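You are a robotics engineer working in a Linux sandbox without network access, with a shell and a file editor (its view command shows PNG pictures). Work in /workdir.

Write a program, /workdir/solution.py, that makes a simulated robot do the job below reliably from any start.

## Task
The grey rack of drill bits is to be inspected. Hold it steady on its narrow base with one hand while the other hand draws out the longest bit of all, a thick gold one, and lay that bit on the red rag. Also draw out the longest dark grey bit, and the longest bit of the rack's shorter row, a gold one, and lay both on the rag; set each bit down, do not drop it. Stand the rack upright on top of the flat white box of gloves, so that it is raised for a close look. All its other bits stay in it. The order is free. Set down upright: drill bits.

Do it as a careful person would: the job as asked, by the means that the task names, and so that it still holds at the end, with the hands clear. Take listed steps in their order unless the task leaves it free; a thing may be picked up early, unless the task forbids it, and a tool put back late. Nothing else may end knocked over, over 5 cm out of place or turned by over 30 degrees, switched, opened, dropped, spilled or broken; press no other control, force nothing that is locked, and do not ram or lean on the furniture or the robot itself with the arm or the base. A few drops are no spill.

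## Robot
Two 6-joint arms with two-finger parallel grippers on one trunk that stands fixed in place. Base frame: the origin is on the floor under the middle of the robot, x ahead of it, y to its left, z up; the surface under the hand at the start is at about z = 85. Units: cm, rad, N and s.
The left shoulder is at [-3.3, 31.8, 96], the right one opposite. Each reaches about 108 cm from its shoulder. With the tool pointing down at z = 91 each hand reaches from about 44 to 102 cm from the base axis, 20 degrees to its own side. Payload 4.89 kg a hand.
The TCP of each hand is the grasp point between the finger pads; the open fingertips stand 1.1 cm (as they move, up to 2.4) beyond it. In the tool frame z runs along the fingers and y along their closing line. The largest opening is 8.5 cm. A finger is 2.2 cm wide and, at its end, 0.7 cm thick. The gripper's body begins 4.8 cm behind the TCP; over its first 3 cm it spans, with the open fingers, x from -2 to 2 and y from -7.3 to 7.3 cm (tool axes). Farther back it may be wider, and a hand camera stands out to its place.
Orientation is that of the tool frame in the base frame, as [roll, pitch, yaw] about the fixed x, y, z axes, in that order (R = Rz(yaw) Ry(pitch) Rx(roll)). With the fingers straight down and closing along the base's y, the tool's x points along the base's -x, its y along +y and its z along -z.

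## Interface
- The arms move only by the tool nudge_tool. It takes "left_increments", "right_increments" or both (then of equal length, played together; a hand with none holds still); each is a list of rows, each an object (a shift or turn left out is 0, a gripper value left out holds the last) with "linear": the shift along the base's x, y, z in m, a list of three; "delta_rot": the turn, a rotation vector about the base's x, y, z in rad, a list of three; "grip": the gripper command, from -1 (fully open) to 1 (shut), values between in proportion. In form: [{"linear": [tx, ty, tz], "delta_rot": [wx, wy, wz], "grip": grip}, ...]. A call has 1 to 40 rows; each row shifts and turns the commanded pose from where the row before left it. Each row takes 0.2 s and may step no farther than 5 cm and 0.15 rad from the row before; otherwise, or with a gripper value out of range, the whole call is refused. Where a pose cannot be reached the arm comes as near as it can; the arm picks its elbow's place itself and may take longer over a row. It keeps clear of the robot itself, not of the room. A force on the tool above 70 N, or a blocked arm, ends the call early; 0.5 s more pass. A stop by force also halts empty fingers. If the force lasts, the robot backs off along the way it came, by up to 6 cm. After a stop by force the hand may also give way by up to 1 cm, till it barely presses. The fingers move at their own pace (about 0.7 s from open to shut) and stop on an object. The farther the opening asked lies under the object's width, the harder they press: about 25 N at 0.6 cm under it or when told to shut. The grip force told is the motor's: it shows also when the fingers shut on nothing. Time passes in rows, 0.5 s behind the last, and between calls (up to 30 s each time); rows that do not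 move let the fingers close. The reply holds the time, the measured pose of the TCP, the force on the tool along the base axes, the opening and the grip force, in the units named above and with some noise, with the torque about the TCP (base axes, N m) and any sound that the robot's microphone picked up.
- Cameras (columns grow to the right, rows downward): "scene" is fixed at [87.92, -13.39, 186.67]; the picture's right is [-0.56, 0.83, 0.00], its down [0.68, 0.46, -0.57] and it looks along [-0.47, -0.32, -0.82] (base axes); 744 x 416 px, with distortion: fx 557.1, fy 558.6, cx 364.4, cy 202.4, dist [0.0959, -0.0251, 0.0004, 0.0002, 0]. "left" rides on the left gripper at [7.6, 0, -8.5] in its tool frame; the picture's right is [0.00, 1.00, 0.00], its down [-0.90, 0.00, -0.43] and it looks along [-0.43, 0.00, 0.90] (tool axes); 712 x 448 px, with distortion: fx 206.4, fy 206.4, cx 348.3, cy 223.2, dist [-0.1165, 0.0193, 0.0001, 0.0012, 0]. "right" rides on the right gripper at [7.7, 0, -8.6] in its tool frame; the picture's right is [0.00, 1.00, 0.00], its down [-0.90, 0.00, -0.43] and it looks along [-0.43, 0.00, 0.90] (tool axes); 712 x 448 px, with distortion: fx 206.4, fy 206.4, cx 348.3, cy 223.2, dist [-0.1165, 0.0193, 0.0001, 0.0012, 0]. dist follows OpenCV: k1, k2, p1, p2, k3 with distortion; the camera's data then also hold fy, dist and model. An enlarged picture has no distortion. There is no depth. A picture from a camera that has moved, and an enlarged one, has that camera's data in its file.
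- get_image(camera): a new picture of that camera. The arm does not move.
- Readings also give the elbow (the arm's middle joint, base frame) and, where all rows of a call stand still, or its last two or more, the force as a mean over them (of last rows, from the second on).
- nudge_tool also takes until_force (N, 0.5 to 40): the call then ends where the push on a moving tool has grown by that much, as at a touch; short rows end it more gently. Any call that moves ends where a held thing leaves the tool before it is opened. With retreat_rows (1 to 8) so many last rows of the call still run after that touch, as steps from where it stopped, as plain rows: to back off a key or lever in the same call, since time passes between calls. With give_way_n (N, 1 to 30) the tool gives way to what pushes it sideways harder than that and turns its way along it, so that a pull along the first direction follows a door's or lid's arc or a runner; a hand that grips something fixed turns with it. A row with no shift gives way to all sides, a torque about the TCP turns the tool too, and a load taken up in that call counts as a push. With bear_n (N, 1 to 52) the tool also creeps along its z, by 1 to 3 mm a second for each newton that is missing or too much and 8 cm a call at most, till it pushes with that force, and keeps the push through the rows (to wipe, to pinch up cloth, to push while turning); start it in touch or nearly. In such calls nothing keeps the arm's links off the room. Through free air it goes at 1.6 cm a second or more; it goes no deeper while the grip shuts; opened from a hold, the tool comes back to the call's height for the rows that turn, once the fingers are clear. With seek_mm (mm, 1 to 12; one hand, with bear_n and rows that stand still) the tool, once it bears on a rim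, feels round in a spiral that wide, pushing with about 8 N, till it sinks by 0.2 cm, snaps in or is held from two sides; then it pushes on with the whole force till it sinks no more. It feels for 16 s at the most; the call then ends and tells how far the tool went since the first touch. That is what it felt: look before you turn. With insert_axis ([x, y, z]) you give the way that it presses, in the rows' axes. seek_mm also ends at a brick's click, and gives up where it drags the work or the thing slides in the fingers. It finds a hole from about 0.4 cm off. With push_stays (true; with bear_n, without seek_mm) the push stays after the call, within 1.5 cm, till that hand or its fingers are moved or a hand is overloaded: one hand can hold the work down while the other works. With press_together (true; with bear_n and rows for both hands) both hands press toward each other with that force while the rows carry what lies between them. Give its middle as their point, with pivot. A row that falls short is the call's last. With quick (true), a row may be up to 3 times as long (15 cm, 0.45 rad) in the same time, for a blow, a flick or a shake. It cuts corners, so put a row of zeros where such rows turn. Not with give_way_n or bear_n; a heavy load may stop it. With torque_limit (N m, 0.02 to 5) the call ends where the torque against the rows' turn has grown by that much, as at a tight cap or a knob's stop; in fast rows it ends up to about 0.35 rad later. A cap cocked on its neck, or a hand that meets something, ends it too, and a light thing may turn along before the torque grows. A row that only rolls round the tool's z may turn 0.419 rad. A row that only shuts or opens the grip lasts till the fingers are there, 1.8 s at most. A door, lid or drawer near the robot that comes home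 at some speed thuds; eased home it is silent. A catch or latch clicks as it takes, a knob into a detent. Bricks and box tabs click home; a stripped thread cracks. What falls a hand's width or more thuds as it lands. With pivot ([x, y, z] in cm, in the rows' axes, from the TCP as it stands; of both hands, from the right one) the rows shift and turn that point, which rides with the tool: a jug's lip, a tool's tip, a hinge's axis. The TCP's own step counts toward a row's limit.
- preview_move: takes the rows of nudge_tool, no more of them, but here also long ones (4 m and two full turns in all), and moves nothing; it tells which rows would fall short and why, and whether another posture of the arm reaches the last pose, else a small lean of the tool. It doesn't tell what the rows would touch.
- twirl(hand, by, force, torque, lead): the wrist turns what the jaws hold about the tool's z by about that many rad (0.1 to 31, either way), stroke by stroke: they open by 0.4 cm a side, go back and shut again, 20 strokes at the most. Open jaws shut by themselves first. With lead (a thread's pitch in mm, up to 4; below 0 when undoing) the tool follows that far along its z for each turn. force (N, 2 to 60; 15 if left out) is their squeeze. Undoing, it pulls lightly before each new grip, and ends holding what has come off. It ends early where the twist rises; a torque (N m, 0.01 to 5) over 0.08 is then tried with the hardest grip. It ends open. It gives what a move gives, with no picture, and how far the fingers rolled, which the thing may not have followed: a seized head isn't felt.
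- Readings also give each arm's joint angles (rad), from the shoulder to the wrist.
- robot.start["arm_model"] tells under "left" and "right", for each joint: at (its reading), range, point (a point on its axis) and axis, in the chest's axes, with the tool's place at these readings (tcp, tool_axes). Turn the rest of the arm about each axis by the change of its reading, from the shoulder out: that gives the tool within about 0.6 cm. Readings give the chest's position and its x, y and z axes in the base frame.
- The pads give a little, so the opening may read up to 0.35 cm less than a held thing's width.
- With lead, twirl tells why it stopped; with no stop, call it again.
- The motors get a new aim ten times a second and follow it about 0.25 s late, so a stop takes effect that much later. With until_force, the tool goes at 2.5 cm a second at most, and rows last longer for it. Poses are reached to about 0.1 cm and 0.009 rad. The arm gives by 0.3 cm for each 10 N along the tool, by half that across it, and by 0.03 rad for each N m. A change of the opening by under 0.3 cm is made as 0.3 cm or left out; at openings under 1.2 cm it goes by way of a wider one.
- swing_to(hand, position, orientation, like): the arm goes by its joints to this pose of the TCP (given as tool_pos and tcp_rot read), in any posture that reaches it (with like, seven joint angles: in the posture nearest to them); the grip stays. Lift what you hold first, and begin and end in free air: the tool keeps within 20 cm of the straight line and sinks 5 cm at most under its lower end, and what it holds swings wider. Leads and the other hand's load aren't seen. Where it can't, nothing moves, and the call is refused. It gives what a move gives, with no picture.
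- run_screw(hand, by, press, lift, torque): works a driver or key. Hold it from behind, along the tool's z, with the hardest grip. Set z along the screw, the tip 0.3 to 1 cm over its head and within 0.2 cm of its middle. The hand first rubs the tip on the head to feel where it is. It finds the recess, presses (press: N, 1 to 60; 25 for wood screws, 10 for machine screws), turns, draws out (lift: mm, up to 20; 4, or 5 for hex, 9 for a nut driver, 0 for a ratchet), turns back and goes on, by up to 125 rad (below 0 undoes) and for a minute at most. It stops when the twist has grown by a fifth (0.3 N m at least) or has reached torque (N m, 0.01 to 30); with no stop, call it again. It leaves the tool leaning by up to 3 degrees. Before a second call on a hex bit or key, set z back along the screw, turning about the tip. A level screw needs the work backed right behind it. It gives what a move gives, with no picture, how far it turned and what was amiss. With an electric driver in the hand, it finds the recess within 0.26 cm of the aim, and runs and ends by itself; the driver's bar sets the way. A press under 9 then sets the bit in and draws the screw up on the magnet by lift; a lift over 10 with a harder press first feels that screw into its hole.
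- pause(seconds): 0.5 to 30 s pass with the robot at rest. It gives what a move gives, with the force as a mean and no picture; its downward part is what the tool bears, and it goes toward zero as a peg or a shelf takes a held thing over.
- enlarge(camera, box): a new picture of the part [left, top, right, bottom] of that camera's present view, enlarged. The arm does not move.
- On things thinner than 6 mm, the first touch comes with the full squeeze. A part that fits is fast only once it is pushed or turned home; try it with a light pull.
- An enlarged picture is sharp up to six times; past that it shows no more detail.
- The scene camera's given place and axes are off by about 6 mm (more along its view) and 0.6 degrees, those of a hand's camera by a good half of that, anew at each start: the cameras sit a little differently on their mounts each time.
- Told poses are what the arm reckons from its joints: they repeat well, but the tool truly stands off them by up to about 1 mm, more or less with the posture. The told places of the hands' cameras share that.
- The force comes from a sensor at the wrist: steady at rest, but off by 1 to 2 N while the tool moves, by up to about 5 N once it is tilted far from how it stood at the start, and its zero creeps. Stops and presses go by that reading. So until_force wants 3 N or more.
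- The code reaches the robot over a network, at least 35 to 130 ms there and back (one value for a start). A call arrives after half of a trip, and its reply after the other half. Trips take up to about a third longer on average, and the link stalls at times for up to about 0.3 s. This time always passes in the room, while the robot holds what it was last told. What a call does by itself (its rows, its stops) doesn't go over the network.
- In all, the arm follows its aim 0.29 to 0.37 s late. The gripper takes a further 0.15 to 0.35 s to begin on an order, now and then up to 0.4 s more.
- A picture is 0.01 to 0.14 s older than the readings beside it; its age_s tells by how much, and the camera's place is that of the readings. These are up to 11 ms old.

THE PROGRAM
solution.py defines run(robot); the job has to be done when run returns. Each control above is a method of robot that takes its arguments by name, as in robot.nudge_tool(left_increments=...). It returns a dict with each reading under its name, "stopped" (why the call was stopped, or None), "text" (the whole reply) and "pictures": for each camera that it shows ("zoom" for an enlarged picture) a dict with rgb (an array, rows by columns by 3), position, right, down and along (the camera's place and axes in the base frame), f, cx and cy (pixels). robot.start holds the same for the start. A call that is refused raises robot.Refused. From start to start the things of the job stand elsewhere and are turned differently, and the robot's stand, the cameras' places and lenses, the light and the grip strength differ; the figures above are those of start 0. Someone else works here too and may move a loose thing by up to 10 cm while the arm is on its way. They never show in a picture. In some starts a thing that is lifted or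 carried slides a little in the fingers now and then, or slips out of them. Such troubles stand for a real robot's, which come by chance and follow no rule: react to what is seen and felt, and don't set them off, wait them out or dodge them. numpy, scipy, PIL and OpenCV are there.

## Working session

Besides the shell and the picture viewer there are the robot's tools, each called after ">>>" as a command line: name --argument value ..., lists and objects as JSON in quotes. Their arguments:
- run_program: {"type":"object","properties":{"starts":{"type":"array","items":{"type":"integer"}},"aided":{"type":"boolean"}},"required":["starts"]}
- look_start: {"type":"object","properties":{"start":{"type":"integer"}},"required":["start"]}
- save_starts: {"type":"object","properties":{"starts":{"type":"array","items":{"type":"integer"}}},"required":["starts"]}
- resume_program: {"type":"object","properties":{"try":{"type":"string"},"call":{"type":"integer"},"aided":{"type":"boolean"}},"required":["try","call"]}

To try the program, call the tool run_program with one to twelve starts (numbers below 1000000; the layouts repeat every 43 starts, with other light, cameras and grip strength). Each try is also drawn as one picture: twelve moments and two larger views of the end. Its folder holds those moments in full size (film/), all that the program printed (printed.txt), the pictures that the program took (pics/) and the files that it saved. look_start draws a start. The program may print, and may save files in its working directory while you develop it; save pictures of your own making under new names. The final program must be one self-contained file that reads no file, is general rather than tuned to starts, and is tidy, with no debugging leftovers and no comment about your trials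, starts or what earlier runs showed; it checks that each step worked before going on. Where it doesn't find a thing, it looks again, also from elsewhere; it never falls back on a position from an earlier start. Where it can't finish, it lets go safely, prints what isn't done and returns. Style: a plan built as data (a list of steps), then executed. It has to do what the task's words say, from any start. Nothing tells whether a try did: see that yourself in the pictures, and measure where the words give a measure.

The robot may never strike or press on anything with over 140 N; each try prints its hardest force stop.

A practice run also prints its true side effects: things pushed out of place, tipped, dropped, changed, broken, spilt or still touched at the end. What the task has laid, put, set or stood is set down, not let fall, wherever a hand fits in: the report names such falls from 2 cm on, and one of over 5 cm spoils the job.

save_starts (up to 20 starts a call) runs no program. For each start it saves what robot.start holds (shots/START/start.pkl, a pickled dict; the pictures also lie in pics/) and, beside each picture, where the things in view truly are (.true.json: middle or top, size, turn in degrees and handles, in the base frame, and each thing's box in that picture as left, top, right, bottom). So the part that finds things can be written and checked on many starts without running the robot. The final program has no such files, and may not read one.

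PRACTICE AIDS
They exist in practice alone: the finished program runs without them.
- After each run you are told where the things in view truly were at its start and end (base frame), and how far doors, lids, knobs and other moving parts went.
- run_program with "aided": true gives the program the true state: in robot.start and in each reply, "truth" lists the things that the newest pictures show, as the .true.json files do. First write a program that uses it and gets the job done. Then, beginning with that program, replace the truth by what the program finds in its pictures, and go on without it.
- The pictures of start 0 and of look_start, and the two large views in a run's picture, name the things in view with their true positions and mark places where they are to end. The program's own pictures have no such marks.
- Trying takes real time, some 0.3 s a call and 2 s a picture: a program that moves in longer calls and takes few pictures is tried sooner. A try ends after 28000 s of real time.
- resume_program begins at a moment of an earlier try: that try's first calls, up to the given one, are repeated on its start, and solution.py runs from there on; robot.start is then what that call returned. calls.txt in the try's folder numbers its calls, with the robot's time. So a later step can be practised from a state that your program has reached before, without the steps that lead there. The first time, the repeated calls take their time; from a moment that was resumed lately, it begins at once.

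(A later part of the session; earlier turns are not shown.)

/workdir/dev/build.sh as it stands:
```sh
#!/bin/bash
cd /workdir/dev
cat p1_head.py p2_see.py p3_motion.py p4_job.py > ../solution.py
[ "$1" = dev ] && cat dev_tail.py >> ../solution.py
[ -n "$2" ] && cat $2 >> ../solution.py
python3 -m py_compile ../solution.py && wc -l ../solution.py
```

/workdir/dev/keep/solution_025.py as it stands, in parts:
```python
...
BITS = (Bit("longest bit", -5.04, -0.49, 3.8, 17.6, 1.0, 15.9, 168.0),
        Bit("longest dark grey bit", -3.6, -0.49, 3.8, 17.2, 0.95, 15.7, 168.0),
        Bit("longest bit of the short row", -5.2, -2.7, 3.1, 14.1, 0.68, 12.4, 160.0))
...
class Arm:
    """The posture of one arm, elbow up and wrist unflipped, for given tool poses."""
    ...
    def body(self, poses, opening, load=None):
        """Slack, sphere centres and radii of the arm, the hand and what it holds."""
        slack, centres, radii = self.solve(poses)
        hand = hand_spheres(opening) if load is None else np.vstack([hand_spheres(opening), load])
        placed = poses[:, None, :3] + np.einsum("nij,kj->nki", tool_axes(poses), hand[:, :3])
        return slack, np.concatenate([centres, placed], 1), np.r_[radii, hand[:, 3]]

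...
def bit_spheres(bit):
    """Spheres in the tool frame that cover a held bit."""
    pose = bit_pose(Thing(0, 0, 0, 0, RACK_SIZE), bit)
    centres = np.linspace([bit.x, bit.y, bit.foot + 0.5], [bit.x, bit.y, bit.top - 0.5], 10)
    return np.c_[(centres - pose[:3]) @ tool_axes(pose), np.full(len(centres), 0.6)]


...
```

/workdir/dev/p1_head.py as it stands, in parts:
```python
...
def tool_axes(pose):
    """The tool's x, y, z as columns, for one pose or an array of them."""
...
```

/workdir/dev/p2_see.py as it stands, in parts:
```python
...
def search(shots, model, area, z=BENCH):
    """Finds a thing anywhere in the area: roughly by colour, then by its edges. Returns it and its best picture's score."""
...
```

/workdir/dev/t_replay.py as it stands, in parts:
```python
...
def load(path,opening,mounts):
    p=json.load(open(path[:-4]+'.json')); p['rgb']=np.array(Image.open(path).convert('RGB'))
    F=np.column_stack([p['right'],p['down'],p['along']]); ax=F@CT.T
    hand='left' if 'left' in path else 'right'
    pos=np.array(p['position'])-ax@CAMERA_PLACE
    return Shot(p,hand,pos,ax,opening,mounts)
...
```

>>> run_program --starts '[1292,1325]'

```text
start 1292: the program ran to its end; ended at 260 s after 114 calls; force stops 0; side effects: none; picture: runs/026_start1292/film.png
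truly, at the start (base frame, cm): drill index middle [58.3, -35.0, 93.2], turned -96.0 degrees; 10 mm drill bit middle [58.3, -30.0, 95.7], turned -12.0 degrees; shop rag middle [53.3, -14.2, 85.1], its own corners [[44.4, -6.0, 85.1], [45.0, -22.7, 85.2], [61.7, -22.2, 85.1], [61.1, -5.5, 85.2]], 100% lying open; 9.5 mm drill bit middle [58.2, -31.4, 95.5], turned 25.0 degrees; 6.8 mm drill bit middle [56.1, -29.6, 93.6], turned -96.0 degrees; box of nitrile gloves middle [51.3, -82.1, 88.3], turned 115.0 degrees; 7 mm drill bit middle [57.3, -40.3, 94.4], turned -76.0 degrees; 7.2 mm drill bit middle [57.4, -39.1, 94.5], turned -113.0 degrees; 4 mm drill bit middle [55.0, -40.4, 92.4], turned -49.0 degrees; 4.2 mm drill bit middle [55.1, -39.6, 92.5], turned -86.0 degrees; 7.5 mm drill bit middle [57.5, -37.9, 94.6], turned -150.0 degrees; 4.5 mm drill bit middle [55.2, -38.7, 92.6], turned -123.0 degrees; 8 mm drill bit middle [57.6, -36.7, 94.8], turned 173.0 degrees; 4.8 mm drill bit middle [55.3, -37.8, 92.8], turned -160.0 degrees; 5 mm drill bit middle [55.4, -36.8, 92.8], turned 163.0 degrees; 8.5 mm drill bit middle [57.8, -35.4, 95.1], turned 136.0 degrees
truly, at the end (base frame, cm): drill index middle [51.5, -82.0, 99.8], turned -65.0 degrees; 10 mm drill bit middle [53.4, -14.9, 85.6], turned 139.0 degrees; shop rag middle [53.3, -14.2, 85.1], its own corners [[44.4, -6.0, 85.1], [45.0, -22.7, 85.2], [61.7, -22.2, 85.1], [61.1, -5.5, 85.2]], 100% lying open; 9.5 mm drill bit middle [55.9, -17.1, 85.5], turned 139.0 degrees; 6.8 mm drill bit middle [50.9, -12.7, 85.4], turned -42.0 degrees; box of nitrile gloves middle [51.3, -82.1, 88.3], turned 115.0 degrees; 9 mm drill bit middle [50.1, -80.2, 101.8], turned 93.0 degrees; 8.7 mm drill bit middle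 [50.7, -81.4, 101.7], turned 130.0 degrees; 6.4 mm drill bit middle [47.8, -80.4, 100.0], turned 9.0 degrees; 6 mm drill bit middle [48.3, -81.4, 99.8], turned 46.0 degrees; 8.5 mm drill bit middle [51.3, -82.6, 101.6], turned 167.0 degrees; 5.8 mm drill bit middle [48.7, -82.3, 99.7], turned 83.0 degrees; 8 mm drill bit middle [51.8, -83.7, 101.4], turned -156.0 degrees
truly, parts that move: tester button slides from 0 (shut) to 3 (open) mm: -0 at the start, -0 to -0 on the way, -0 at the end; servo arm turns from -50 (shut) to 50 (open) degrees: -0 at the start, -0 to -0 on the way, -0 at the end; receiver switch slides from 0 (shut) to 10 (open) mm: 0 at the start, 0 to 0 on the way, 0 at the end
Trouble with 'lay the longest bit on the rag': the left hand fell short of its aim
Done.

start 1325: the program ran to its end; ended at 258 s after 112 calls; force stops 0; side effects: none; picture: runs/026_start1325/film.png
truly, at the start (base frame, cm): drill index middle [42.6, -33.5, 93.2], turned 166.0 degrees; 10 mm drill bit middle [47.6, -34.2, 95.7], turned -110.0 degrees; shop rag middle [48.3, -14.2, 85.1], its own corners [[39.4, -6.0, 85.1], [40.0, -22.7, 85.2], [56.7, -22.2, 85.1], [56.1, -5.5, 85.2]], 100% lying open; 9.5 mm drill bit middle [46.2, -33.9, 95.5], turned -73.0 degrees; 6.8 mm drill bit middle [48.2, -32.1, 93.6], turned 166.0 degrees; box of nitrile gloves middle [46.2, -81.1, 88.3], turned -107.0 degrees; 8 mm drill bit middle [41.0, -32.6, 94.8], turned 75.0 degrees; 8.5 mm drill bit middle [42.2, -32.9, 95.1], turned 38.0 degrees; 7.5 mm drill bit middle [39.8, -32.3, 94.6], turned 112.0 degrees; 7.2 mm drill bit middle [38.6, -32.0, 94.5], turned 149.0 degrees; 7 mm drill bit middle [37.5, -31.7, 94.4], turned -174.0 degrees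; 8.7 mm drill bit middle [43.5, -33.2, 95.1], turned 1.0 degrees; 9 mm drill bit middle [44.8, -33.5, 95.3], turned -36.0 degrees; 4.8 mm drill bit middle [40.3, -30.2, 92.8], turned 102.0 degrees; 5 mm drill bit middle [41.2, -30.4, 92.8], turned 65.0 degrees; 4.5 mm drill bit middle [39.4, -29.9, 92.6], turned 139.0 degrees
truly, at the end (base frame, cm): drill index middle [46.1, -80.9, 99.8], turned -107.0 degrees; 10 mm drill bit middle [48.6, -14.2, 85.6], turned 138.0 degrees; shop rag middle [48.3, -14.2, 85.1], its own corners [[39.4, -6.0, 85.1], [40.0, -22.7, 85.2], [56.7, -22.2, 85.1], [56.1, -5.5, 85.2]], 100% lying open; 9.5 mm drill bit middle [50.8, -16.3, 85.5], turned 137.0 degrees; 6.8 mm drill bit middle [46.1, -11.7, 85.4], turned -44.0 degrees; box of nitrile gloves middle [46.2, -81.1, 88.3], turned -107.0 degrees; 9 mm drill bit middle [46.3, -78.6, 101.9], turned 51.0 degrees; 6.4 mm drill bit middle [44.4, -77.2, 100.1], turned -33.0 degrees; 8.7 mm drill bit middle [45.9, -79.9, 101.7], turned 88.0 degrees; 6 mm drill bit middle [44.1, -78.3, 99.9], turned 4.0 degrees; 5.8 mm drill bit middle [43.8, -79.2, 99.8], turned 41.0 degrees; 8.5 mm drill bit middle [45.5, -81.2, 101.7], turned 125.0 degrees; 5.5 mm drill bit middle [43.5, -80.2, 99.7], turned 78.0 degrees; 8 mm drill bit middle [45.2, -82.4, 101.4], turned 162.0 degrees; 5.2 mm drill bit middle [43.2, -81.2, 99.5], turned 115.0 degrees; 7.5 mm drill bit middle [44.8, -83.6, 101.2], turned -161.0 degrees
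truly, parts that move: receiver switch slides from 0 (shut) to 10 (open) mm: 0 at the start, 0 to 0 on the way, 0 at the end; tester button slides from 0 (shut) to 3 (open) mm: -0 at the start, -0 to -0 on the way, -0 at the end; servo arm turns from -50 (shut) to 50 (open) degrees: -0 at the start, -0 to -0 on the way, -0 at the end
Done.
```

```bash
cd /workdir/runs/026_start1292 && cut -c1-220 log.txt | sed -n 30,85p
```

```text
54.5   r hold_base 12 [ 57.7  -44.9  111.03 117.3   32.82] F [-0.6, 3.3, 0.1] T [-0.38, -0.06, 0.05] 8.53 
56.6   r hold_base 7 [ 57.7  -44.92  95.33 117.48  33.11] F [-0.9, 2.7, 0.1] T [-0.32, -0.1, -0.03] 8.53 
56.6 pic 5 right hold_base
56.6   CONF hold_base None sup [0.91 0.8 ] mount [-0.11  0.23 -1.01  0.04  0.06  0.2 ]
59.5   r hold_base 2 [ 57.15 -43.8   94.58 117.54  33.22] F [-0.7, 2.3, -0.3] T [-0.25, -0.06, -0.04] 8.53 
63.2   r reach/hold_base 15 [ 55.2  -40.01  91.81 117.52  33.11] F [-0.7, 2.9, -0.1] T [-0.3, -0.07, 0.0] 8.53 
66.5   r reach/hold_base 13 [ 55.11 -40.17  88.15 117.42  32.47] F [-1.1, 2.8, -0.2] T [-0.31, -0.09, -0.05] 8.53 
68.6   r pinch/hold_base 1 [ 55.09 -40.19  88.17 117.44  32.36] F [-2.2, -0.1, 0.1] T [-0.29, 0.12, 0.15] 8.15 
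73.3   l inspect_rack/draw 20 [ 53.7  -32.37 110.86  72.44 119.39] F [0.1, 0.4, -0.1] T [-0.05, 0.06, 0.02] 8.53 
73.3 pic 6 left inspect_rack
73.3   CONF inspect_rack None sup [0.81] mount [-0.12  0.23 -1.01  0.15 -0.07  0.05]
76.3   l draw/move_bit 1 [ 53.69 -32.36 110.88  72.44 119.39] F [-0.1, 0.6, -0.4] T [-0.1, 0.02, 0.02] 2.0 
79.9   l draw/move_bit 14 [ 45.34 -24.28 105.07 123.2  167.69] F [3.9, -0.4, -2.3] T [-0.14, -0.09, -0.33] 2.0 
81.0   l draw/move_bit 2 [ 45.37 -24.41 102.59 123.73 168.21] F [2.9, 0.2, -2.4] T [-0.18, -0.14, -0.25] 2.0 
81.0 pic 7 left draw
81.0   CONF draw None sup [0.78 0.73] mount [-0.11  0.23 -1.01  0.2  -0.04 -0.02]
84.6   l draw/move_bit 5 [ 46.94 -26.77 101.96 123.27 168.21] F [2.7, -0.1, -2.5] T [-0.21, -0.14, -0.21] 2.0 
87.5   l reach/draw 11 [ 48.82 -29.73 101.29 123.27 168.21] F [3.7, -0.1, -2.8] T [-0.21, -0.12, -0.32] 2.0 
88.8   l pinch/draw 1 [ 48.82 -29.72 101.3  123.25 167.69] F [3.7, -0.1, -2.2] T [-0.12, -0.11, -0.25] 0.95 
92.1   l draw/move_bit 13 [ 48.84 -29.71 108.03 123.22 168.27] F [3.2, -0.6, -3.4] T [-0.19, -0.12, -0.25] 0.95 
94.2   l draw/move_bit 7 [ 45.28 -24.42 109.46 123.24 167.98] F [3.0, -0.6, -3.7] T [-0.21, -0.18, -0.21] 0.95 
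96.1   l draw/move_bit 6 [ 45.33 -24.35 102.65 123.26 167.81] F [3.0, -0.2, -3.3] T [-0.19, -0.14, -0.23] 0.95 
100.1   l hover/lay 26 [ 45.33 -24.42 102.61 185.11 114.52] F [1.1, 0.5, -0.9] T [-0.03, 0.08, 0.01] 0.93 
101.2   force right [-2.3  4.4 -0.2] [-0.83, -0.12, -0.15] 8.15
104.0   l survey/recover 10 [ 52.77  -4.97 120.8  179.92  84.16] F [0.2, 0.1, -0.1] T [-0.03, 0.01, 0.0] 0.93 
104.0 pic 8 left survey
104.0   search rag [ 53.38 -14.84   3.41] 0.74 cpu 0.4
108.0   l hover/lay 14 [ 57.05 -10.75  91.2  228.46  77.91] F [0.2, 0.3, 0.1] T [0.0, 0.01, 0.01] 0.93 
108.0 pic 9 left lay
108.0   search rag [ 53.77 -14.24   1.57] 0.89 cpu 0.4
112.5   l set_down/lay 20 [ 57.01 -10.71  87.71 228.46  77.91] F [0.1, -0.9, 1.3] T [0.15, 0.01, 0.0] 0.93 stopped in row 17 (left hand): the force on the tool changed by as much as was asked; the commanded pose now l
113.6   l set_down/lay 2 [ 57.01 -10.72  87.81 228.46  78.08] F [0.5, -0.4, -0.4] T [0.11, 0.07, 0.0] 0.93 
114.9   l leave/set_down 1 [ 57.   -10.72  87.82 228.46  78.08] F [0.4, -0.6, 0.1] T [0.09, 0.07, -0.02] 2.05 
117.2   l leave/set_down 8 [ 58.    -9.75  94.17 228.46  78.03] F [0.2, 0.0, 0.6] T [0.0, 0.04, -0.01] 2.05 
117.2 pic 10 left lay
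118.5   l draw/move_bit 1 [ 57.99  -9.75  94.16 228.46  78.03] F [0.4, 0.0, 0.6] T [0.0, 0.05, -0.03] 2.05 
123.8   l draw/move_bit 23 [ 45.94 -25.69 102.38 123.21 167.98] F [3.6, -0.7, -2.3] T [-0.14, -0.08, -0.27] 2.05 
123.8 pic 11 left draw
123.8   CONF draw None sup [0.78 0.73 0.79] mount [-0.11  0.23 -1.01  0.21 -0.04 -0.02]
128.1   l draw/move_bit 6 [ 47.67 -28.12 101.83 123.22 168.04] F [3.1, -0.4, -2.3] T [-0.14, -0.1, -0.23] 2.05 
131.0   l reach/draw 11 [ 49.57 -31.05 101.06 123.22 167.92] F [2.6, -0.3, -2.2] T [-0.16, -0.11, -0.18] 2.05 
132.3   l pinch/draw 1 [ 49.58 -31.05 101.05 123.16 167.92] F [2.6, -0.3, -2.4] T [-0.18, -0.11, -0.2] 0.88 
135.6   l draw/move_bit 13 [ 49.48 -30.96 107.86 123.22 167.92] F [3.7, -0.7, -3.0] T [-0.16, -0.11, -0.31] 0.88 
137.7   l draw/move_bit 7 [ 46.05 -25.66 109.28 123.22 167.92] F [3.0, -0.4, -3.2] T [-0.17, -0.14, -0.23] 0.88 
139.6   l draw/move_bit 6 [ 46.02 -25.63 102.42 123.25 168.1 ] F [2.9, -0.2, -2.6] T [-0.11, -0.1, -0.21] 0.88 
145.8   l hover/lay 27 [ 59.49 -12.9   96.88 228.37  78.08] F [0.9, 0.2, -0.3] T [-0.01, 0.11, -0.01] 0.88 
147.5   l hover/lay 5 [ 59.45 -12.88  91.26 228.49  78.08] F [0.4, 0.0, -0.3] T [0.02, 0.04, -0.01] 0.88 
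147.5 pic 12 left lay
147.5   search rag [ 53.77 -14.2    1.48] 0.87 cpu 0.5
152.3   l set_down/lay 21 [ 59.49 -12.86  87.73 228.49  78.08] F [0.0, -0.5, 1.1] T [0.12, 0.03, -0.01] 0.88 stopped in row 18 (left hand): the force on the tool changed by as much as was asked; the commanded pose now l
153.4   l set_down/lay 2 [ 59.48 -12.82  87.8  228.49  78.08] F [0.3, 0.0, -0.3] T [0.03, 0.04, 0.0] 0.88 
154.7   l leave/set_down 1 [ 59.47 -12.82  87.81 228.48  78.2 ] F [-0.2, 0.0, -0.2] T [0.0, 0.0, -0.01] 2.08 
157.0   l leave/set_down 8 [ 60.32 -11.8   94.15 228.49  78.08] F [0.3, 0.3, 0.5] T [-0.03, 0.04, -0.03] 2.08 
157.0 pic 13 left lay
159.1   l draw/move_bit 1 [ 60.32 -11.81  94.15 228.49  78.08] F [0.3, 0.1, 0.4] T [-0.01, 0.04, -0.03] 1.68 
164.4   l draw/move_bit 23 [ 43.56 -25.61 100.2  123.46 159.9 ] F [3.2, 0.2, -1.9] T [-0.13, -0.02, -0.28] 1.68 
```

```bash
cd /workdir && sed -n 41,45p runs/026_start1292/calls.txt && cat > solution.py <<'EOF'
def run(robot):
    print(robot.start["stopped"])
    print(robot.start["text"])
    print([k for k in robot.start])
EOF
```

```text
41 94.2 s nudge_tool
42 96.1 s nudge_tool
43 100.1 s nudge_tool
44 101.2 s pause
45 104.0 s nudge_tool
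```

>>> resume_program --try "026_start1292" --call 43 --aided true

```text
start 1292: the program ran to its end; ended at 100 s after 0 calls; force stops 0; side effects: drill index is still touched; drill is still touched; picture: runs/027_start1292/film.png
truly, at the start (base frame, cm): drill index middle [58.3, -35.0, 93.2], turned -96.0 degrees; 10 mm drill bit middle [58.3, -30.0, 95.7], turned -12.0 degrees; shop rag middle [53.3, -14.2, 85.1], its own corners [[44.4, -6.0, 85.1], [45.0, -22.7, 85.2], [61.7, -22.2, 85.1], [61.1, -5.5, 85.2]], 100% lying open; 9.5 mm drill bit middle [58.2, -31.4, 95.5], turned 25.0 degrees; 6.8 mm drill bit middle [56.1, -29.6, 93.6], turned -96.0 degrees; box of nitrile gloves middle [51.3, -82.1, 88.3], turned 115.0 degrees; 7 mm drill bit middle [57.3, -40.3, 94.4], turned -76.0 degrees; 7.2 mm drill bit middle [57.4, -39.1, 94.5], turned -113.0 degrees; 4 mm drill bit middle [55.0, -40.4, 92.4], turned -49.0 degrees; 4.2 mm drill bit middle [55.1, -39.6, 92.5], turned -86.0 degrees; 7.5 mm drill bit middle [57.5, -37.9, 94.6], turned -150.0 degrees; 4.5 mm drill bit middle [55.2, -38.7, 92.6], turned -123.0 degrees; 8 mm drill bit middle [57.6, -36.7, 94.8], turned 173.0 degrees; 4.8 mm drill bit middle [55.3, -37.8, 92.8], turned -160.0 degrees; 5 mm drill bit middle [55.4, -36.8, 92.8], turned 163.0 degrees; 8.5 mm drill bit middle [57.8, -35.4, 95.1], turned 136.0 degrees
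truly, at the end (base frame, cm): drill index middle [52.7, -35.5, 93.2], turned -63.0 degrees; 10 mm drill bit middle [42.1, -24.7, 97.7], turned 84.0 degrees; shop rag middle [53.3, -14.2, 85.1], its own corners [[44.4, -6.0, 85.1], [45.0, -22.7, 85.2], [61.7, -22.2, 85.1], [61.1, -5.5, 85.2]], 100% lying open; 9.5 mm drill bit middle [50.7, -32.5, 95.5], turned 58.0 degrees; 6.8 mm drill bit middle [48.0, -32.1, 93.6], turned -63.0 degrees; box of nitrile gloves middle [51.3, -82.1, 88.3], turned 115.0 degrees; 4 mm drill bit middle [52.9, -41.8, 92.4], turned -16.0 degrees; 4.2 mm drill bit middle [52.5, -41.0, 92.5], turned -53.0 degrees; 4.5 mm drill bit middle [52.1, -40.2, 92.6], turned -90.0 degrees; 4.8 mm drill bit middle [51.7, -39.4, 92.8], turned -127.0 degrees; 7 mm drill bit middle [54.7, -40.5, 94.4], turned -43.0 degrees; 5 mm drill bit middle [51.3, -38.6, 92.8], turned -164.0 degrees; 7.2 mm drill bit middle [54.2, -39.4, 94.5], turned -80.0 degrees; 7.5 mm drill bit middle [53.7, -38.4, 94.6], turned -117.0 degrees; 5.2 mm drill bit middle [50.9, -37.7, 92.9], turned 159.0 degrees; 8 mm drill bit middle [53.1, -37.3, 94.8], turned -154.0 degrees
None
t: 100.1
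left_tool_pos: [45.34, -24.43, 102.61]
left_tcp_rot: [3.14, 0.428, -3.053]
left_force: [1.1, 0.5, -0.9]
left_wrist_torque: [-0.03, 0.08, 0.01]
left_grip_width: 0.93
left_gripper_force: 43.6
left_joint angles: [0.976, 0.606, 0.0, 1.183, 2.004, 1.943, 1.025]
left_elbow: [18.99, 21.59, 130.9]
left hand out of reach, approached as far as the arm can: row 16 (row 16: the arm would meet the other arm; short by 0.0 cm and 0.105 rad)
right_tool_pos: [55.08, -40.16, 88.17]
right_tcp_rot: [3.141, -1.005, 2.044]
right_force: [-1.9, 3.3, -0.3]
right_wrist_torque: [-0.14, 0.16, -0.07]
right_grip_width: 8.15
right_gripper_force: 43.6
right_joint angles: [-0.496, 0.534, 0.0, 1.679, 1.299, 1.073, 0.353]
right_elbow: [25.41, -51.7, 132.59]
left joints allow a turn about the tool's z of: [0.0, -1.92]
chest position: [0.03, 0.01, 96.01]
chest axes: [[1.0, 0.0, 0.0], [0.0, 1.0, 0.0], [0.0, 0.0, 1.0]]
['stopped', 'text', 't', 'left_tool_pos', 'left_tcp_rot', 'left_force', 'left_wrist_torque', 'left_grip_width', 'left_gripper_force', 'left_joint angles', 'left_elbow', 'left hand out of reach, approached as far as the arm can', 'right_tool_pos', 'right_tcp_rot', 'right_force', 'right_wrist_torque', 'right_grip_width', 'right_gripper_force', 'right_joint angles', 'right_elbow', "left joints allow a turn about the tool's z of", 'chest position', 'chest axes', 'truth', 'pictures', 'arm_model']
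```

```bash
cd /workdir/dev && wc -l ../solution.py && ./build.sh && diff ../solution.py keep/solution_025.py; cat > _j.py <<'EOF'
import sys,pickle,glob; sys.path.insert(0,'/workdir')
from solution import *
np.set_printoptions(precision=2,suppress=True,linewidth=200)
st=pickle.load(open(glob.glob('/workdir/shots/2/start.pkl')[0],'rb'))
L,R=Arm(st,'left'),Arm(st,'right')
_,oc,orr=R.body(np.array([[55.09,-40.19,88.17,117.44,32.36]]),8.15)
a=np.array([45.33,-24.35,102.65,123.26,167.81]); b=np.r_[a[:3],228.46,77.91]
for s in np.linspace(0,1,21):
    p=a+s*(b-a); sl,c,r=L.body(p[None],.95,bit_spheres(BITS[0]))
    g=np.linalg.norm(c[0][:,None]-oc[0][None],axis=-1)-r[:,None]-orr
    i,j=np.unravel_index(g.argmin(),g.shape)
    print(round(s,2),p[3:],'gap',round(g.min(),2),'left sphere',i,c[0,i],r[i],'right sphere',j,oc[0,j],orr[j],'slack',sl)
EOF
python3 _j.py
```

```text
4 ../solution.py
1238 ../solution.py
546d545
<     wood = cv2.medianBlur(wood.astype(np.uint8), 11)
0.0 [123.26 167.81] gap 13.7 left sphere 40 [ 37.01 -21.88 104.08] 1.5 right sphere 4 [ 20.21 -33.97 110.6 ] 6.5 slack [0.68]
0.05 [128.52 163.31] gap 12.99 left sphere 40 [ 36.9  -22.76 104.6 ] 1.5 right sphere 4 [ 20.21 -33.97 110.6 ] 6.5 slack [0.7]
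0.1 [133.78 158.82] gap 12.39 left sphere 40 [ 36.91 -23.66 105.1 ] 1.5 right sphere 4 [ 20.21 -33.97 110.6 ] 6.5 slack [0.7]
0.15 [139.04 154.32] gap 11.92 left sphere 40 [ 37.04 -24.57 105.59] 1.5 right sphere 4 [ 20.21 -33.97 110.6 ] 6.5 slack [0.68]
0.2 [144.3  149.83] gap 11.62 left sphere 40 [ 37.3  -25.48 106.06] 1.5 right sphere 4 [ 20.21 -33.97 110.6 ] 6.5 slack [0.66]
0.25 [149.56 145.34] gap 10.85 left sphere 28 [ 32.92 -17.06 112.6 ] 3.9 right sphere 4 [ 20.21 -33.97 110.6 ] 6.5 slack [0.64]
0.3 [154.82 140.84] gap 9.34 left sphere 21 [ 28.35 -16.37 117.93] 4.3 right sphere 5 [ 24.04 -36.04 117.9 ] 6.5 slack [0.61]
0.35 [160.08 136.34] gap 7.56 left sphere 21 [ 28.87 -18.39 119.35] 4.3 right sphere 5 [ 24.04 -36.04 117.9 ] 6.5 slack [0.6]
0.4 [165.34 131.85] gap 6.19 left sphere 21 [ 29.71 -20.26 120.67] 4.3 right sphere 5 [ 24.04 -36.04 117.9 ] 6.5 slack [0.59]
0.45 [170.6  127.35] gap 5.35 left sphere 21 [ 30.85 -21.95 121.88] 4.3 right sphere 5 [ 24.04 -36.04 117.9 ] 6.5 slack [0.59]
0.5 [175.86 122.86] gap 4.7 left sphere 21 [ 32.24 -23.4  122.98] 4.3 right sphere 6 [ 27.87 -38.11 125.2 ] 6.5 slack [0.6]
0.55 [181.12 118.36] gap 4.04 left sphere 21 [ 33.84 -24.57 123.94] 4.3 right sphere 6 [ 27.87 -38.11 125.2 ] 6.5 slack [0.62]
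0.6 [186.38 113.87] gap 4.05 left sphere 21 [ 35.6  -25.44 124.78] 4.3 right sphere 6 [ 27.87 -38.11 125.2 ] 6.5 slack [0.63]
0.65 [191.64 109.38] gap 4.68 left sphere 21 [ 37.47 -25.97 125.48] 4.3 right sphere 6 [ 27.87 -38.11 125.2 ] 6.5 slack [0.65]
0.7 [196.9  104.88] gap 5.82 left sphere 21 [ 39.38 -26.16 126.04] 4.3 right sphere 6 [ 27.87 -38.11 125.2 ] 6.5 slack [0.67]
0.75 [202.16 100.38] gap 6.99 left sphere 31 [ 40.99 -26.12 128.22] 3.9 right sphere 7 [ 31.69 -40.17 132.5 ] 6.5 slack [0.68]
0.8 [207.42  95.89] gap 8.18 left sphere 24 [ 37.39 -28.47 111.38] 2.0 right sphere 5 [ 24.04 -36.04 117.9 ] 6.5 slack [0.65]
0.85 [212.68  91.39] gap 8.62 left sphere 24 [ 38.4  -28.79 112.05] 2.0 right sphere 5 [ 24.04 -36.04 117.9 ] 6.5 slack [0.64]
0.9 [217.94  86.9 ] gap 9.25 left sphere 24 [ 39.44 -28.94 112.67] 2.0 right sphere 5 [ 24.04 -36.04 117.9 ] 6.5 slack [0.65]
0.95 [223.2  82.4] gap 10.02 left sphere 24 [ 40.47 -28.91 113.22] 2.0 right sphere 5 [ 24.04 -36.04 117.9 ] 6.5 slack [0.68]
1.0 [228.46  77.91] gap 10.88 left sphere 24 [ 41.48 -28.7  113.71] 2.0 right sphere 5 [ 24.04 -36.04 117.9 ] 6.5 slack [0.68]
```

```bash
cd /workdir && grep -l "fell short" runs/*/printed.txt; cat dev/t_fake.py; cat dev/x_prev.py | head -60
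```

```text
runs/016_start8/printed.txt
runs/025_start1292/printed.txt
runs/026_start1292/printed.txt
"""kinematic dry run of the plan: perception replaced by the truth"""
from t_see import *
exec(open('p3_motion.py').read()+open('p4_job.py').read())
class Fake:
    Refused=RuntimeError
    def __init__(s,d):
        s.start=d;s.r={k:v for k,v in d.items() if k!='pictures'};s.calls=0;s.pics=0
        s.az={h:180. for h in('left','right')}
    def pause(s,seconds):
        s.r=dict(s.r,t=s.r['t']+seconds,right_force=[0,0,-9 if s.job.held[HOLDER]=='lid' else 0]);s.calls+=1;return s.r
    def nudge_tool(s,until_force=None,**k):
        (key,rows),=k.items();h=key.split('_')[0];r=s.r=dict(s.r);s.calls+=1
        p=np.array(r[h+'_tool_pos']);R=Rotation.from_euler('xyz',r[h+'_tcp_rot']);r['stopped']=None;p0=p
        for row in rows:
            assert np.linalg.norm(row.get('linear',0))<=.05 and np.linalg.norm(row.get('delta_rot',0))<=.15,row
            p=p+100*np.array(row.get('linear',[0,0,0]));R=Rotation.from_rotvec(row.get('delta_rot',[0,0,0]))*R
            A=R.as_matrix();s.az[h]+=wrap(np.degrees(np.arctan2(A[0,1],-A[1,1]))-s.az[h])
            if 'grip' in row:r[h+'_grip_width']=(1-row['grip'])*4.25 or s.width;r['t']+=1
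        r['t']+=.5+.2*len(rows)
        if until_force and s.job.held[h] and p[2]<p0[2]:r['stopped']='touch';p[2]+=.9
        r[h+'_tool_pos']=p;r[h+'_tcp_rot']=R.as_euler('xyz');r[h+'_joint angles']=[np.radians(s.az[h]-180)*(1 if h=='right' else -1),0,0,0,0,0,0]
        return r
def dry(s,rng=None):
    d,T=load(s);rack,box,rag=truths(T);W={'rack':rack,'glove box':box,'rag':rag};strip=(rag.x-14.5,rag.x+15,rag.y-101,25.)
    while rng is not None:
        n=rng.choice(list(W));a=rng.uniform(0,360);t=W[n];v=heading(a)*rng.uniform(5,10);t=replace(t,x=t.x+v[0],y=t.y+v[1],yaw=t.yaw+rng.uniform(-20,20));o=t.outline()
        if all(min(t.gap(u),u.gap(t))>1 for m,u in W.items() if m!=n) and o[:,0].min()>strip[0] and o[:,0].max()<strip[1] and o[:,1].min()>strip[2]:W[n]=t;break
    if os.environ.get('NOISE'):
        g=np.random.default_rng([s,int(os.environ['NOISE'])]);W={n:replace(t,x=t.x+g.normal()*.5,y=t.y+g.normal()*.5,yaw=t.yaw+g.normal()) for n,t in W.items()};strip=tuple(np.array(strip)+g.normal(size=4)*.6)
    f=Fake(d);low=[];cur=['']
    class J(Job):
        def shoot(j,h):f.pics+=1;return h
        def find(j,m,shots,z=85):return W[m.name]
        def confirm_rack(j,shot,n=0):j.views=[1]
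        def confirm_box(j):f.pics+=1
        def find_bits(j,shot):
            for b in j.drawn:
                if b not in j.lying:u=j.lanes_used[-1];j.lying[b]=Thing(*j.rag.world(u.foot),u.yaw+j.rag.yaw,u.size)
        def pinch(j,h,w,what):f.width=w;Job.pinch(j,h,w,what)
    j=f.job=J(f);j.strip=strip;tr=j.rig.travel
    def travel(h,goal,things,step=4.,turn=7.):
        way=j.rig.route(h,goal,things)
        if way:
            g=j.rig.clearance(h,sample(way),things);k=int(g.argmin());names=['slack','fore','hand','load','self']+[str(tuple(np.round(t.size,1).tolist())) for t in things]+['other']
            ends=[round(float(j.rig.clearance(h,w[None],things)[k]),1) for w in (way[0],way[-1])]
            low.append((round(g.min(),1),h,str(j.held[h])[:12],len(way),round(sample(way)[:,2].max()-max(way[0][2],way[-1][2]),1),names[k],ends,cur[0]))
        tr(h,goal,things,step,turn)
    j.rig.travel=travel;spot=None
    for st in PLAN:
        cur[0]=st.action.__name__
        try:getattr(j,st.action.__name__)(*st.arguments)
        except Trouble as e:print(s,'FAIL',st.words,e,'|',*[f'{n} {t.x:.0f} {t.y:.0f} {t.yaw:.0f}' for n,t in W.items()],spot);return
        if st.action is Job.hold_base:spot=(round(j.rack.x-W['rag'].x),round(j.rack.y-W['rag'].y),round(wrap(j.rack.yaw)),round(float(j.room_at(j.rack)),1))
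    hops=[l for l in low if l[4]>0.5 and l[2]!='None']
    if min(low)[0]<.9 or [h for h in hops if h[4]>2] or spot[3]<1.5 or spot[1]>0 or '-v' in sys.argv:print(s,spot,j.lane_turn,'t',round(f.r['t']),f.calls,f.pics,'min',*min(low),[tuple(map(str,h[1:5])) for h in hops if h[4]>2])
if __name__=='__main__':
    t0=time.process_time()
    for s in range(43):dry(s,np.random.default_rng(s+100*int(sys.argv[1])) if int(sys.argv[1]) else None)
    print((time.process_time()-t0)/43)


import pickle as _pickle
_MODEL = __MODEL__
def run(robot):
    robot.start["arm_model"] = _MODEL
    rig = Rig(robot); _rig.append(rig); rng = np.random.default_rng(0); out = []
    here = rig.pose(DRAWER); other = rig.spheres(HOLDER)
    while len(out) < 90:
        goal = np.r_[rng.uniform([30, -50, 90], [58, -15, 125]), rng.uniform(40, 280), rng.uniform(60, 170)]
        poses = np.linspace(here, goal, 41)
        slack, c, r = rig.arms[DRAWER].body(poses, rig.opening(DRAWER))
        D = np.linalg.norm(c[:, :, None] - other[0][:, None], axis=-1) - r[:, None] - other[1]
        gaps = D.min((1, 2))
        if gaps.min() > 4.5 or slack[:np.argmax(gaps < -1) or 41].min() < 0.1: continue
        axes = np.concatenate([[rig.axes(DRAWER)], tool_axes(poses[1:])])
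        turns = Rotation.from_matrix(axes[1:] @ axes[:-1].transpose(0, 2, 1)).as_rotvec()
        rows = [{"linear": a.tolist(), "delta_rot": b.tolist()} for a, b in zip(np.diff(poses[:, :3], axis=0) / 100, turns)]
        reply = robot.preview_move(left_increments=rows)
        out.append((poses, D.astype('f2'), reply["text"]))
    _pickle.dump(out, open("prev.pkl", "wb"))
```

```bash
cd /workdir && ls runs/*/prev.pkl; cat runs/016_start8/printed.txt; cat > dev/_k.py <<'EOF'
import pickle,glob,re,numpy as np
for f in glob.glob('/workdir/runs/*/prev.pkl'):
    out=pickle.load(open(f,'rb')); print(f,len(out)); rows=[]
    print(out[0][2][:500])
    for poses,D,text in out:
        m=re.search(r'row (\d+): the arm would meet the other arm',text)
        g=D.astype(float).min((1,2))
        if m:
            k=int(m.group(1)); i,j=np.unravel_index(D[k].argmin(),D[k].shape)
            rows.append((round(g[k-1],1),round(g[k],1),int(i),int(j)))
    for r in sorted(rows,key=lambda r:-r[1]): print(*r,end=' | ')
    print(D.shape)
EOF
python3 dev/_k.py
```

```text
runs/019_start8/prev.pkl
Trouble with 'lay the longest bit on the rag': the left hand fell short of its aim
Done.
/workdir/runs/019_start8/prev.pkl 90
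every row is in reach
2.9 2.8 21 6 | 1.5 1.4 31 6 | 1.6 1.1 27 6 | 1.6 1.0 18 2 | 0.9 0.4 31 3 | 0.5 0.3 31 6 | 1.1 0.3 21 3 | 0.9 0.2 21 6 | 1.4 0.2 21 6 | 1.4 0.2 21 6 | 0.6 0.1 32 24 | -0.2 0.1 31 5 | 1.2 -0.0 31 4 | 0.1 -0.1 27 6 | -0.2 -0.2 24 4 | 0.5 -0.3 27 3 | 0.7 -0.4 21 4 | -0.4 -0.5 40 5 | 0.2 -0.5 21 6 | 0.2 -0.6 29 4 | 0.4 -0.6 31 4 | -0.0 -0.7 21 6 | 0.0 -0.7 21 5 | -0.7 -0.8 40 5 | 0.1 -0.8 31 4 | -0.5 -0.9 31 6 | -0.5 -0.9 28 5 | -1.2 -1.0 31 5 | -0.3 -1.1 29 4 | -0.7 -1.4 31 4 | -0.6 -1.4 31 6 | -1.1 -1.5 31 4 | -0.7 -1.5 21 5 | -0.3 -1.5 29 4 | -0.9 -1.5 31 5 | -1.2 -1.6 31 5 | -0.5 -1.6 31 4 | -0.9 -1.6 28 4 | -0.3 -1.7 29 4 | -1.3 -1.7 21 6 | -1.3 -1.8 21 5 | -1.2 -1.8 27 4 | -0.6 -1.9 31 6 | -1.2 -1.9 21 4 | -1.2 -1.9 26 5 | -1.5 -2.0 31 5 | -1.3 -2.1 27 4 | -1.5 -2.2 21 6 | -0.8 -2.2 21 6 | -1.8 -2.3 26 4 | -1.4 -2.3 29 5 | -2.0 -2.3 24 4 | -1.3 -2.4 29 5 | -2.0 -2.6 21 6 | -1.2 -2.6 28 4 | -1.3 -2.7 29 5 | -1.5 -2.7 21 5 | -1.8 -2.7 28 5 | -1.6 -2.8 21 5 | -2.1 -2.9 21 5 | -1.5 -2.9 31 5 | -1.5 -3.0 21 4 | -2.2 -3.1 21 4 | -1.7 -3.2 21 4 | -2.4 -3.4 21 4 | -1.9 -3.5 21 4 | -2.3 -3.6 21 4 | -1.9 -3.7 21 5 | -2.5 -3.7 21 4 | (41, 52, 52)
```

```bash
cd /workdir/dev && cat > _k.py <<'EOF'
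import sys,pickle,glob,re; sys.path.insert(0,'/workdir')
from solution import *
np.set_printoptions(precision=2,suppress=True,linewidth=200)
st=pickle.load(open('/workdir/shots/8/start.pkl','rb')); L,R=Arm(st,'left'),Arm(st,'right')
out=pickle.load(open('/workdir/runs/019_start8/prev.pkl','rb'))
C=np.concatenate([L.body(p[::8],.95)[1][:,:22] for p,_,_ in out]); r=L.body(out[0][0],.95)[2]
D=np.concatenate([d[::8,:22].astype(float) for _,d,_ in out])
O=np.array([least_squares(lambda o:(np.linalg.norm(C-o,axis=-1)-r[:22]-r[j]-D[:,:,j]).ravel(),[40,-40,110]).x for j in range(52)])
fire,free=[],[]
for poses,_,text in out:
    m=re.search(r'row (\d+): the arm would meet the other arm',text)
    if m: k=int(m.group(1)); fire.append((poses[k],O)); free.append((poses[k-1],O))
    elif 'every row' in text: free+=[(p,O) for p in poses[::2]]
st=pickle.load(open('/workdir/shots/2/start.pkl','rb'))
O2=Arm(st,'right').body(np.array([[55.09,-40.19,88.17,117.44,32.36]]),8.15)[1][0]
fire.append((np.r_[45.33,-24.42,102.6,189.6,111.1],O2)); free.append((np.r_[45.33,-24.42,102.6,185.1,114.5],O2))
def prep(S):
    P=np.array([p for p,_ in S]); return P,L.body(P,.95)[1],np.array([o for _,o in S])
F,G=prep(fire),prep(free)
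def gaps(S,v):
    P,c,o=S; link=c[:,21]-c[:,19]; link/=np.linalg.norm(link,axis=1,keepdims=True); z=tool_axes(P)[...,2]
    c=np.concatenate([c,(c[:,21]+v[0]*link-v[1]*z)[:,None]],1); rr=np.r_[r,4.3]
    ro=r.copy(); ro[6:8]+=v[2]
    return (np.linalg.norm(c[:,:,None]-o[:,None],axis=-1)-rr[:,None]-ro).min((1,2))
res=[]
for v in product((0,1,2,3,4,5),(0,1,2,3,4,5,6),(0,1,2)):
    f,g=gaps(F,v),gaps(G,v); res.append((round(f.max()-np.median(f),2),v,round(f.max(),1),round(np.median(f),1),round(f.std(),2),round(g.min(),1)))
print([x for x in res if x[1]==(0,0,0)])
for x in sorted(res)[:10]: print(x)
f=gaps(F,(0,0,0))
for i in np.argsort(-f)[:8]:
    P,c,o=[a[i] for a in F]; link=(c[21]-c[19])/np.linalg.norm(c[21]-c[19]); z=tool_axes(P)[:,2]
    a,b=o[2],o[7]; t=np.clip((c[21]-a)@(b-a)/((b-a)@(b-a)),0,1); d=a+t*(b-a)-c[21]
    print(round(f[i],1),P,'t',round(t,2),'toward other in (link,z,side)',np.array([d@link,d@z,d@np.cross(link,z)]),'world',d)
EOF
python3 _k.py
```

```text
[(np.float64(5.82), (0, 0, 0), np.float64(4.3), np.float64(-1.5), np.float64(1.5), np.float64(-8.0))]
(np.float64(3.63), (1, 6, 2), np.float64(1.0), np.float64(-2.6), np.float64(1.5), np.float64(-10.1))
(np.float64(3.63), (4, 6, 0), np.float64(1.1), np.float64(-2.5), np.float64(1.77), np.float64(-8.1))
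(np.float64(3.66), (5, 6, 0), np.float64(1.1), np.float64(-2.6), np.float64(1.89), np.float64(-8.5))
(np.float64(3.69), (3, 5, 1), np.float64(1.0), np.float64(-2.7), np.float64(1.66), np.float64(-8.0))
(np.float64(3.69), (3, 6, 1), np.float64(1.0), np.float64(-2.7), np.float64(1.67), np.float64(-8.1))
(np.float64(3.7), (2, 4, 2), np.float64(1.0), np.float64(-2.7), np.float64(1.57), np.float64(-8.6))
(np.float64(3.7), (2, 5, 2), np.float64(1.0), np.float64(-2.7), np.float64(1.58), np.float64(-9.2))
(np.float64(3.7), (2, 6, 2), np.float64(1.0), np.float64(-2.7), np.float64(1.62), np.float64(-9.6))
(np.float64(3.7), (5, 6, 1), np.float64(1.0), np.float64(-2.7), np.float64(1.96), np.float64(-8.5))
(np.float64(3.71), (5, 5, 0), np.float64(1.1), np.float64(-2.7), np.float64(1.91), np.float64(-8.0))
4.3 [ 45.33 -24.42 102.6  189.6  111.1 ] t 0.82 toward other in (link,z,side) [  5.53  -4.56 -13.26] world [ -8.42 -12.48   0.88]
2.8 [ 37.44 -23.69 110.25 186.07 117.04] t 0.84 toward other in (link,z,side) [ 9.54 -0.34 -9.49] world [ -2.98 -13.    -1.83]
1.4 [ 47.84 -29.87 103.46 182.41 129.44] t 0.69 toward other in (link,z,side) [ 0.54 -8.2  -9.23] world [-10.63  -6.08   1.67]
1.1 [ 39.33 -35.52 119.98 144.47 157.42] t 0.74 toward other in (link,z,side) [  2.93  10.02 -10.67] world [  1.29 -14.5   -3.31]
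1.0 [ 39.9  -38.55 103.94 138.87 169.23] t 0.29 toward other in (link,z,side) [  0.66   3.49 -10.82] world [ -4.58 -10.39  -0.86]
0.4 [ 44.54 -38.15  96.45 149.06 154.84] t 0.29 toward other in (link,z,side) [ 1.81 -3.87 -9.65] world [-8.31 -6.43  0.96]
0.3 [ 45.1  -32.49  97.59 160.22 158.15] t 0.27 toward other in (link,z,side) [ 2.3  -3.4  -9.86] world [-6.78 -8.25  0.17]
0.3 [ 45.31 -28.99 105.86 178.13 133.86] t 0.68 toward other in (link,z,side) [ 3.63 -4.66 -8.76] world [-6.78 -8.1   0.21]
```

```bash
cd /workdir/dev && python3 - <<'EOF'
s=open('_k.py').read().split('def gaps')[0]
s+='''
print(L.offsets,R.offsets,R.upper,R.fore,R.link,R.tool)
def gaps(S,v):
    P,c,o=S; along=o[:,7]-o[:,2]; along/=np.linalg.norm(along,axis=1,keepdims=True); ac=o[:,2]-o[:,1]; ac/=np.linalg.norm(ac,axis=1,keepdims=True)
    o=np.concatenate([o,(o[:,7]+v[0]*ac-v[1]*along)[:,None]],1)
    return (np.linalg.norm(c[:,:,None]-o[:,None],axis=-1)-r[:,None]-np.r_[r,v[2]]).min((1,2))
res=[]
for v in product(range(-2,9),(0,2,4,6,8),(5,6.5,8)):
    f,g=gaps(F,v),gaps(G,v); res.append((round(float(f.max()-np.percentile(f,10)),2),v,*np.round([f.max(),np.median(f),f.min(),f.std(),np.percentile(g,5)],1).tolist()))
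print([x for x in res if x[1]==(0,0,6.5)])
for x in sorted(res)[:12]: print(x)
for v in ((2,0,6.5),(3,0,6.5),(4,0,6.5),(3,4,6.5),(0,0,8)): print([x for x in res if x[1]==v])
'''
open('_l.py','w').write(s)
EOF
python3 _l.py
```

```text
[13.81  0.7   0.7  13.39] [13.8  0.7  0.7 13.4] 42.503205629612474 39.20700354519004 10.008533 24.208968999999996
[(7.32, (0, 0, 6.5), 4.3, -1.5, -3.7, 1.5, -1.9)]
(4.02, (2, 4, 8), 1.0, -1.6, -3.7, 1.2, -1.9)
(4.02, (4, 2, 8), 1.0, -1.6, -3.7, 1.1, -1.9)
(4.02, (4, 4, 6.5), 1.0, -1.6, -3.7, 1.2, -1.9)
(4.02, (5, 2, 8), 1.0, -1.7, -3.7, 1.1, -1.9)
(4.02, (5, 4, 6.5), 1.0, -1.6, -3.7, 1.1, -1.9)
(4.02, (5, 6, 5), 1.0, -1.6, -3.7, 1.1, -1.9)
(4.02, (7, 2, 6.5), 1.0, -1.6, -3.7, 1.2, -1.9)
(4.02, (7, 4, 5), 1.0, -1.6, -3.7, 1.1, -1.9)
(4.02, (8, 2, 6.5), 1.0, -1.6, -3.7, 1.1, -1.9)
(4.04, (8, 0, 8), 1.0, -1.6, -3.7, 1.2, -1.9)
(4.07, (3, 4, 8), 1.0, -1.8, -3.7, 1.1, -1.9)
(4.1, (8, 4, 5), 1.0, -1.7, -3.7, 1.1, -1.9)
[(6.69, (2, 0, 6.5), 3.7, -1.5, -3.7, 1.5, -1.9)]
[(5.81, (3, 0, 6.5), 2.8, -1.5, -3.7, 1.4, -1.9)]
[(4.94, (4, 0, 6.5), 1.9, -1.5, -3.7, 1.3, -1.9)]
[(4.43, (3, 4, 6.5), 1.4, -1.5, -3.7, 1.3, -1.9)]
[(7.0, (0, 0, 8), 4.0, -1.5, -3.7, 1.5, -1.9)]
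```

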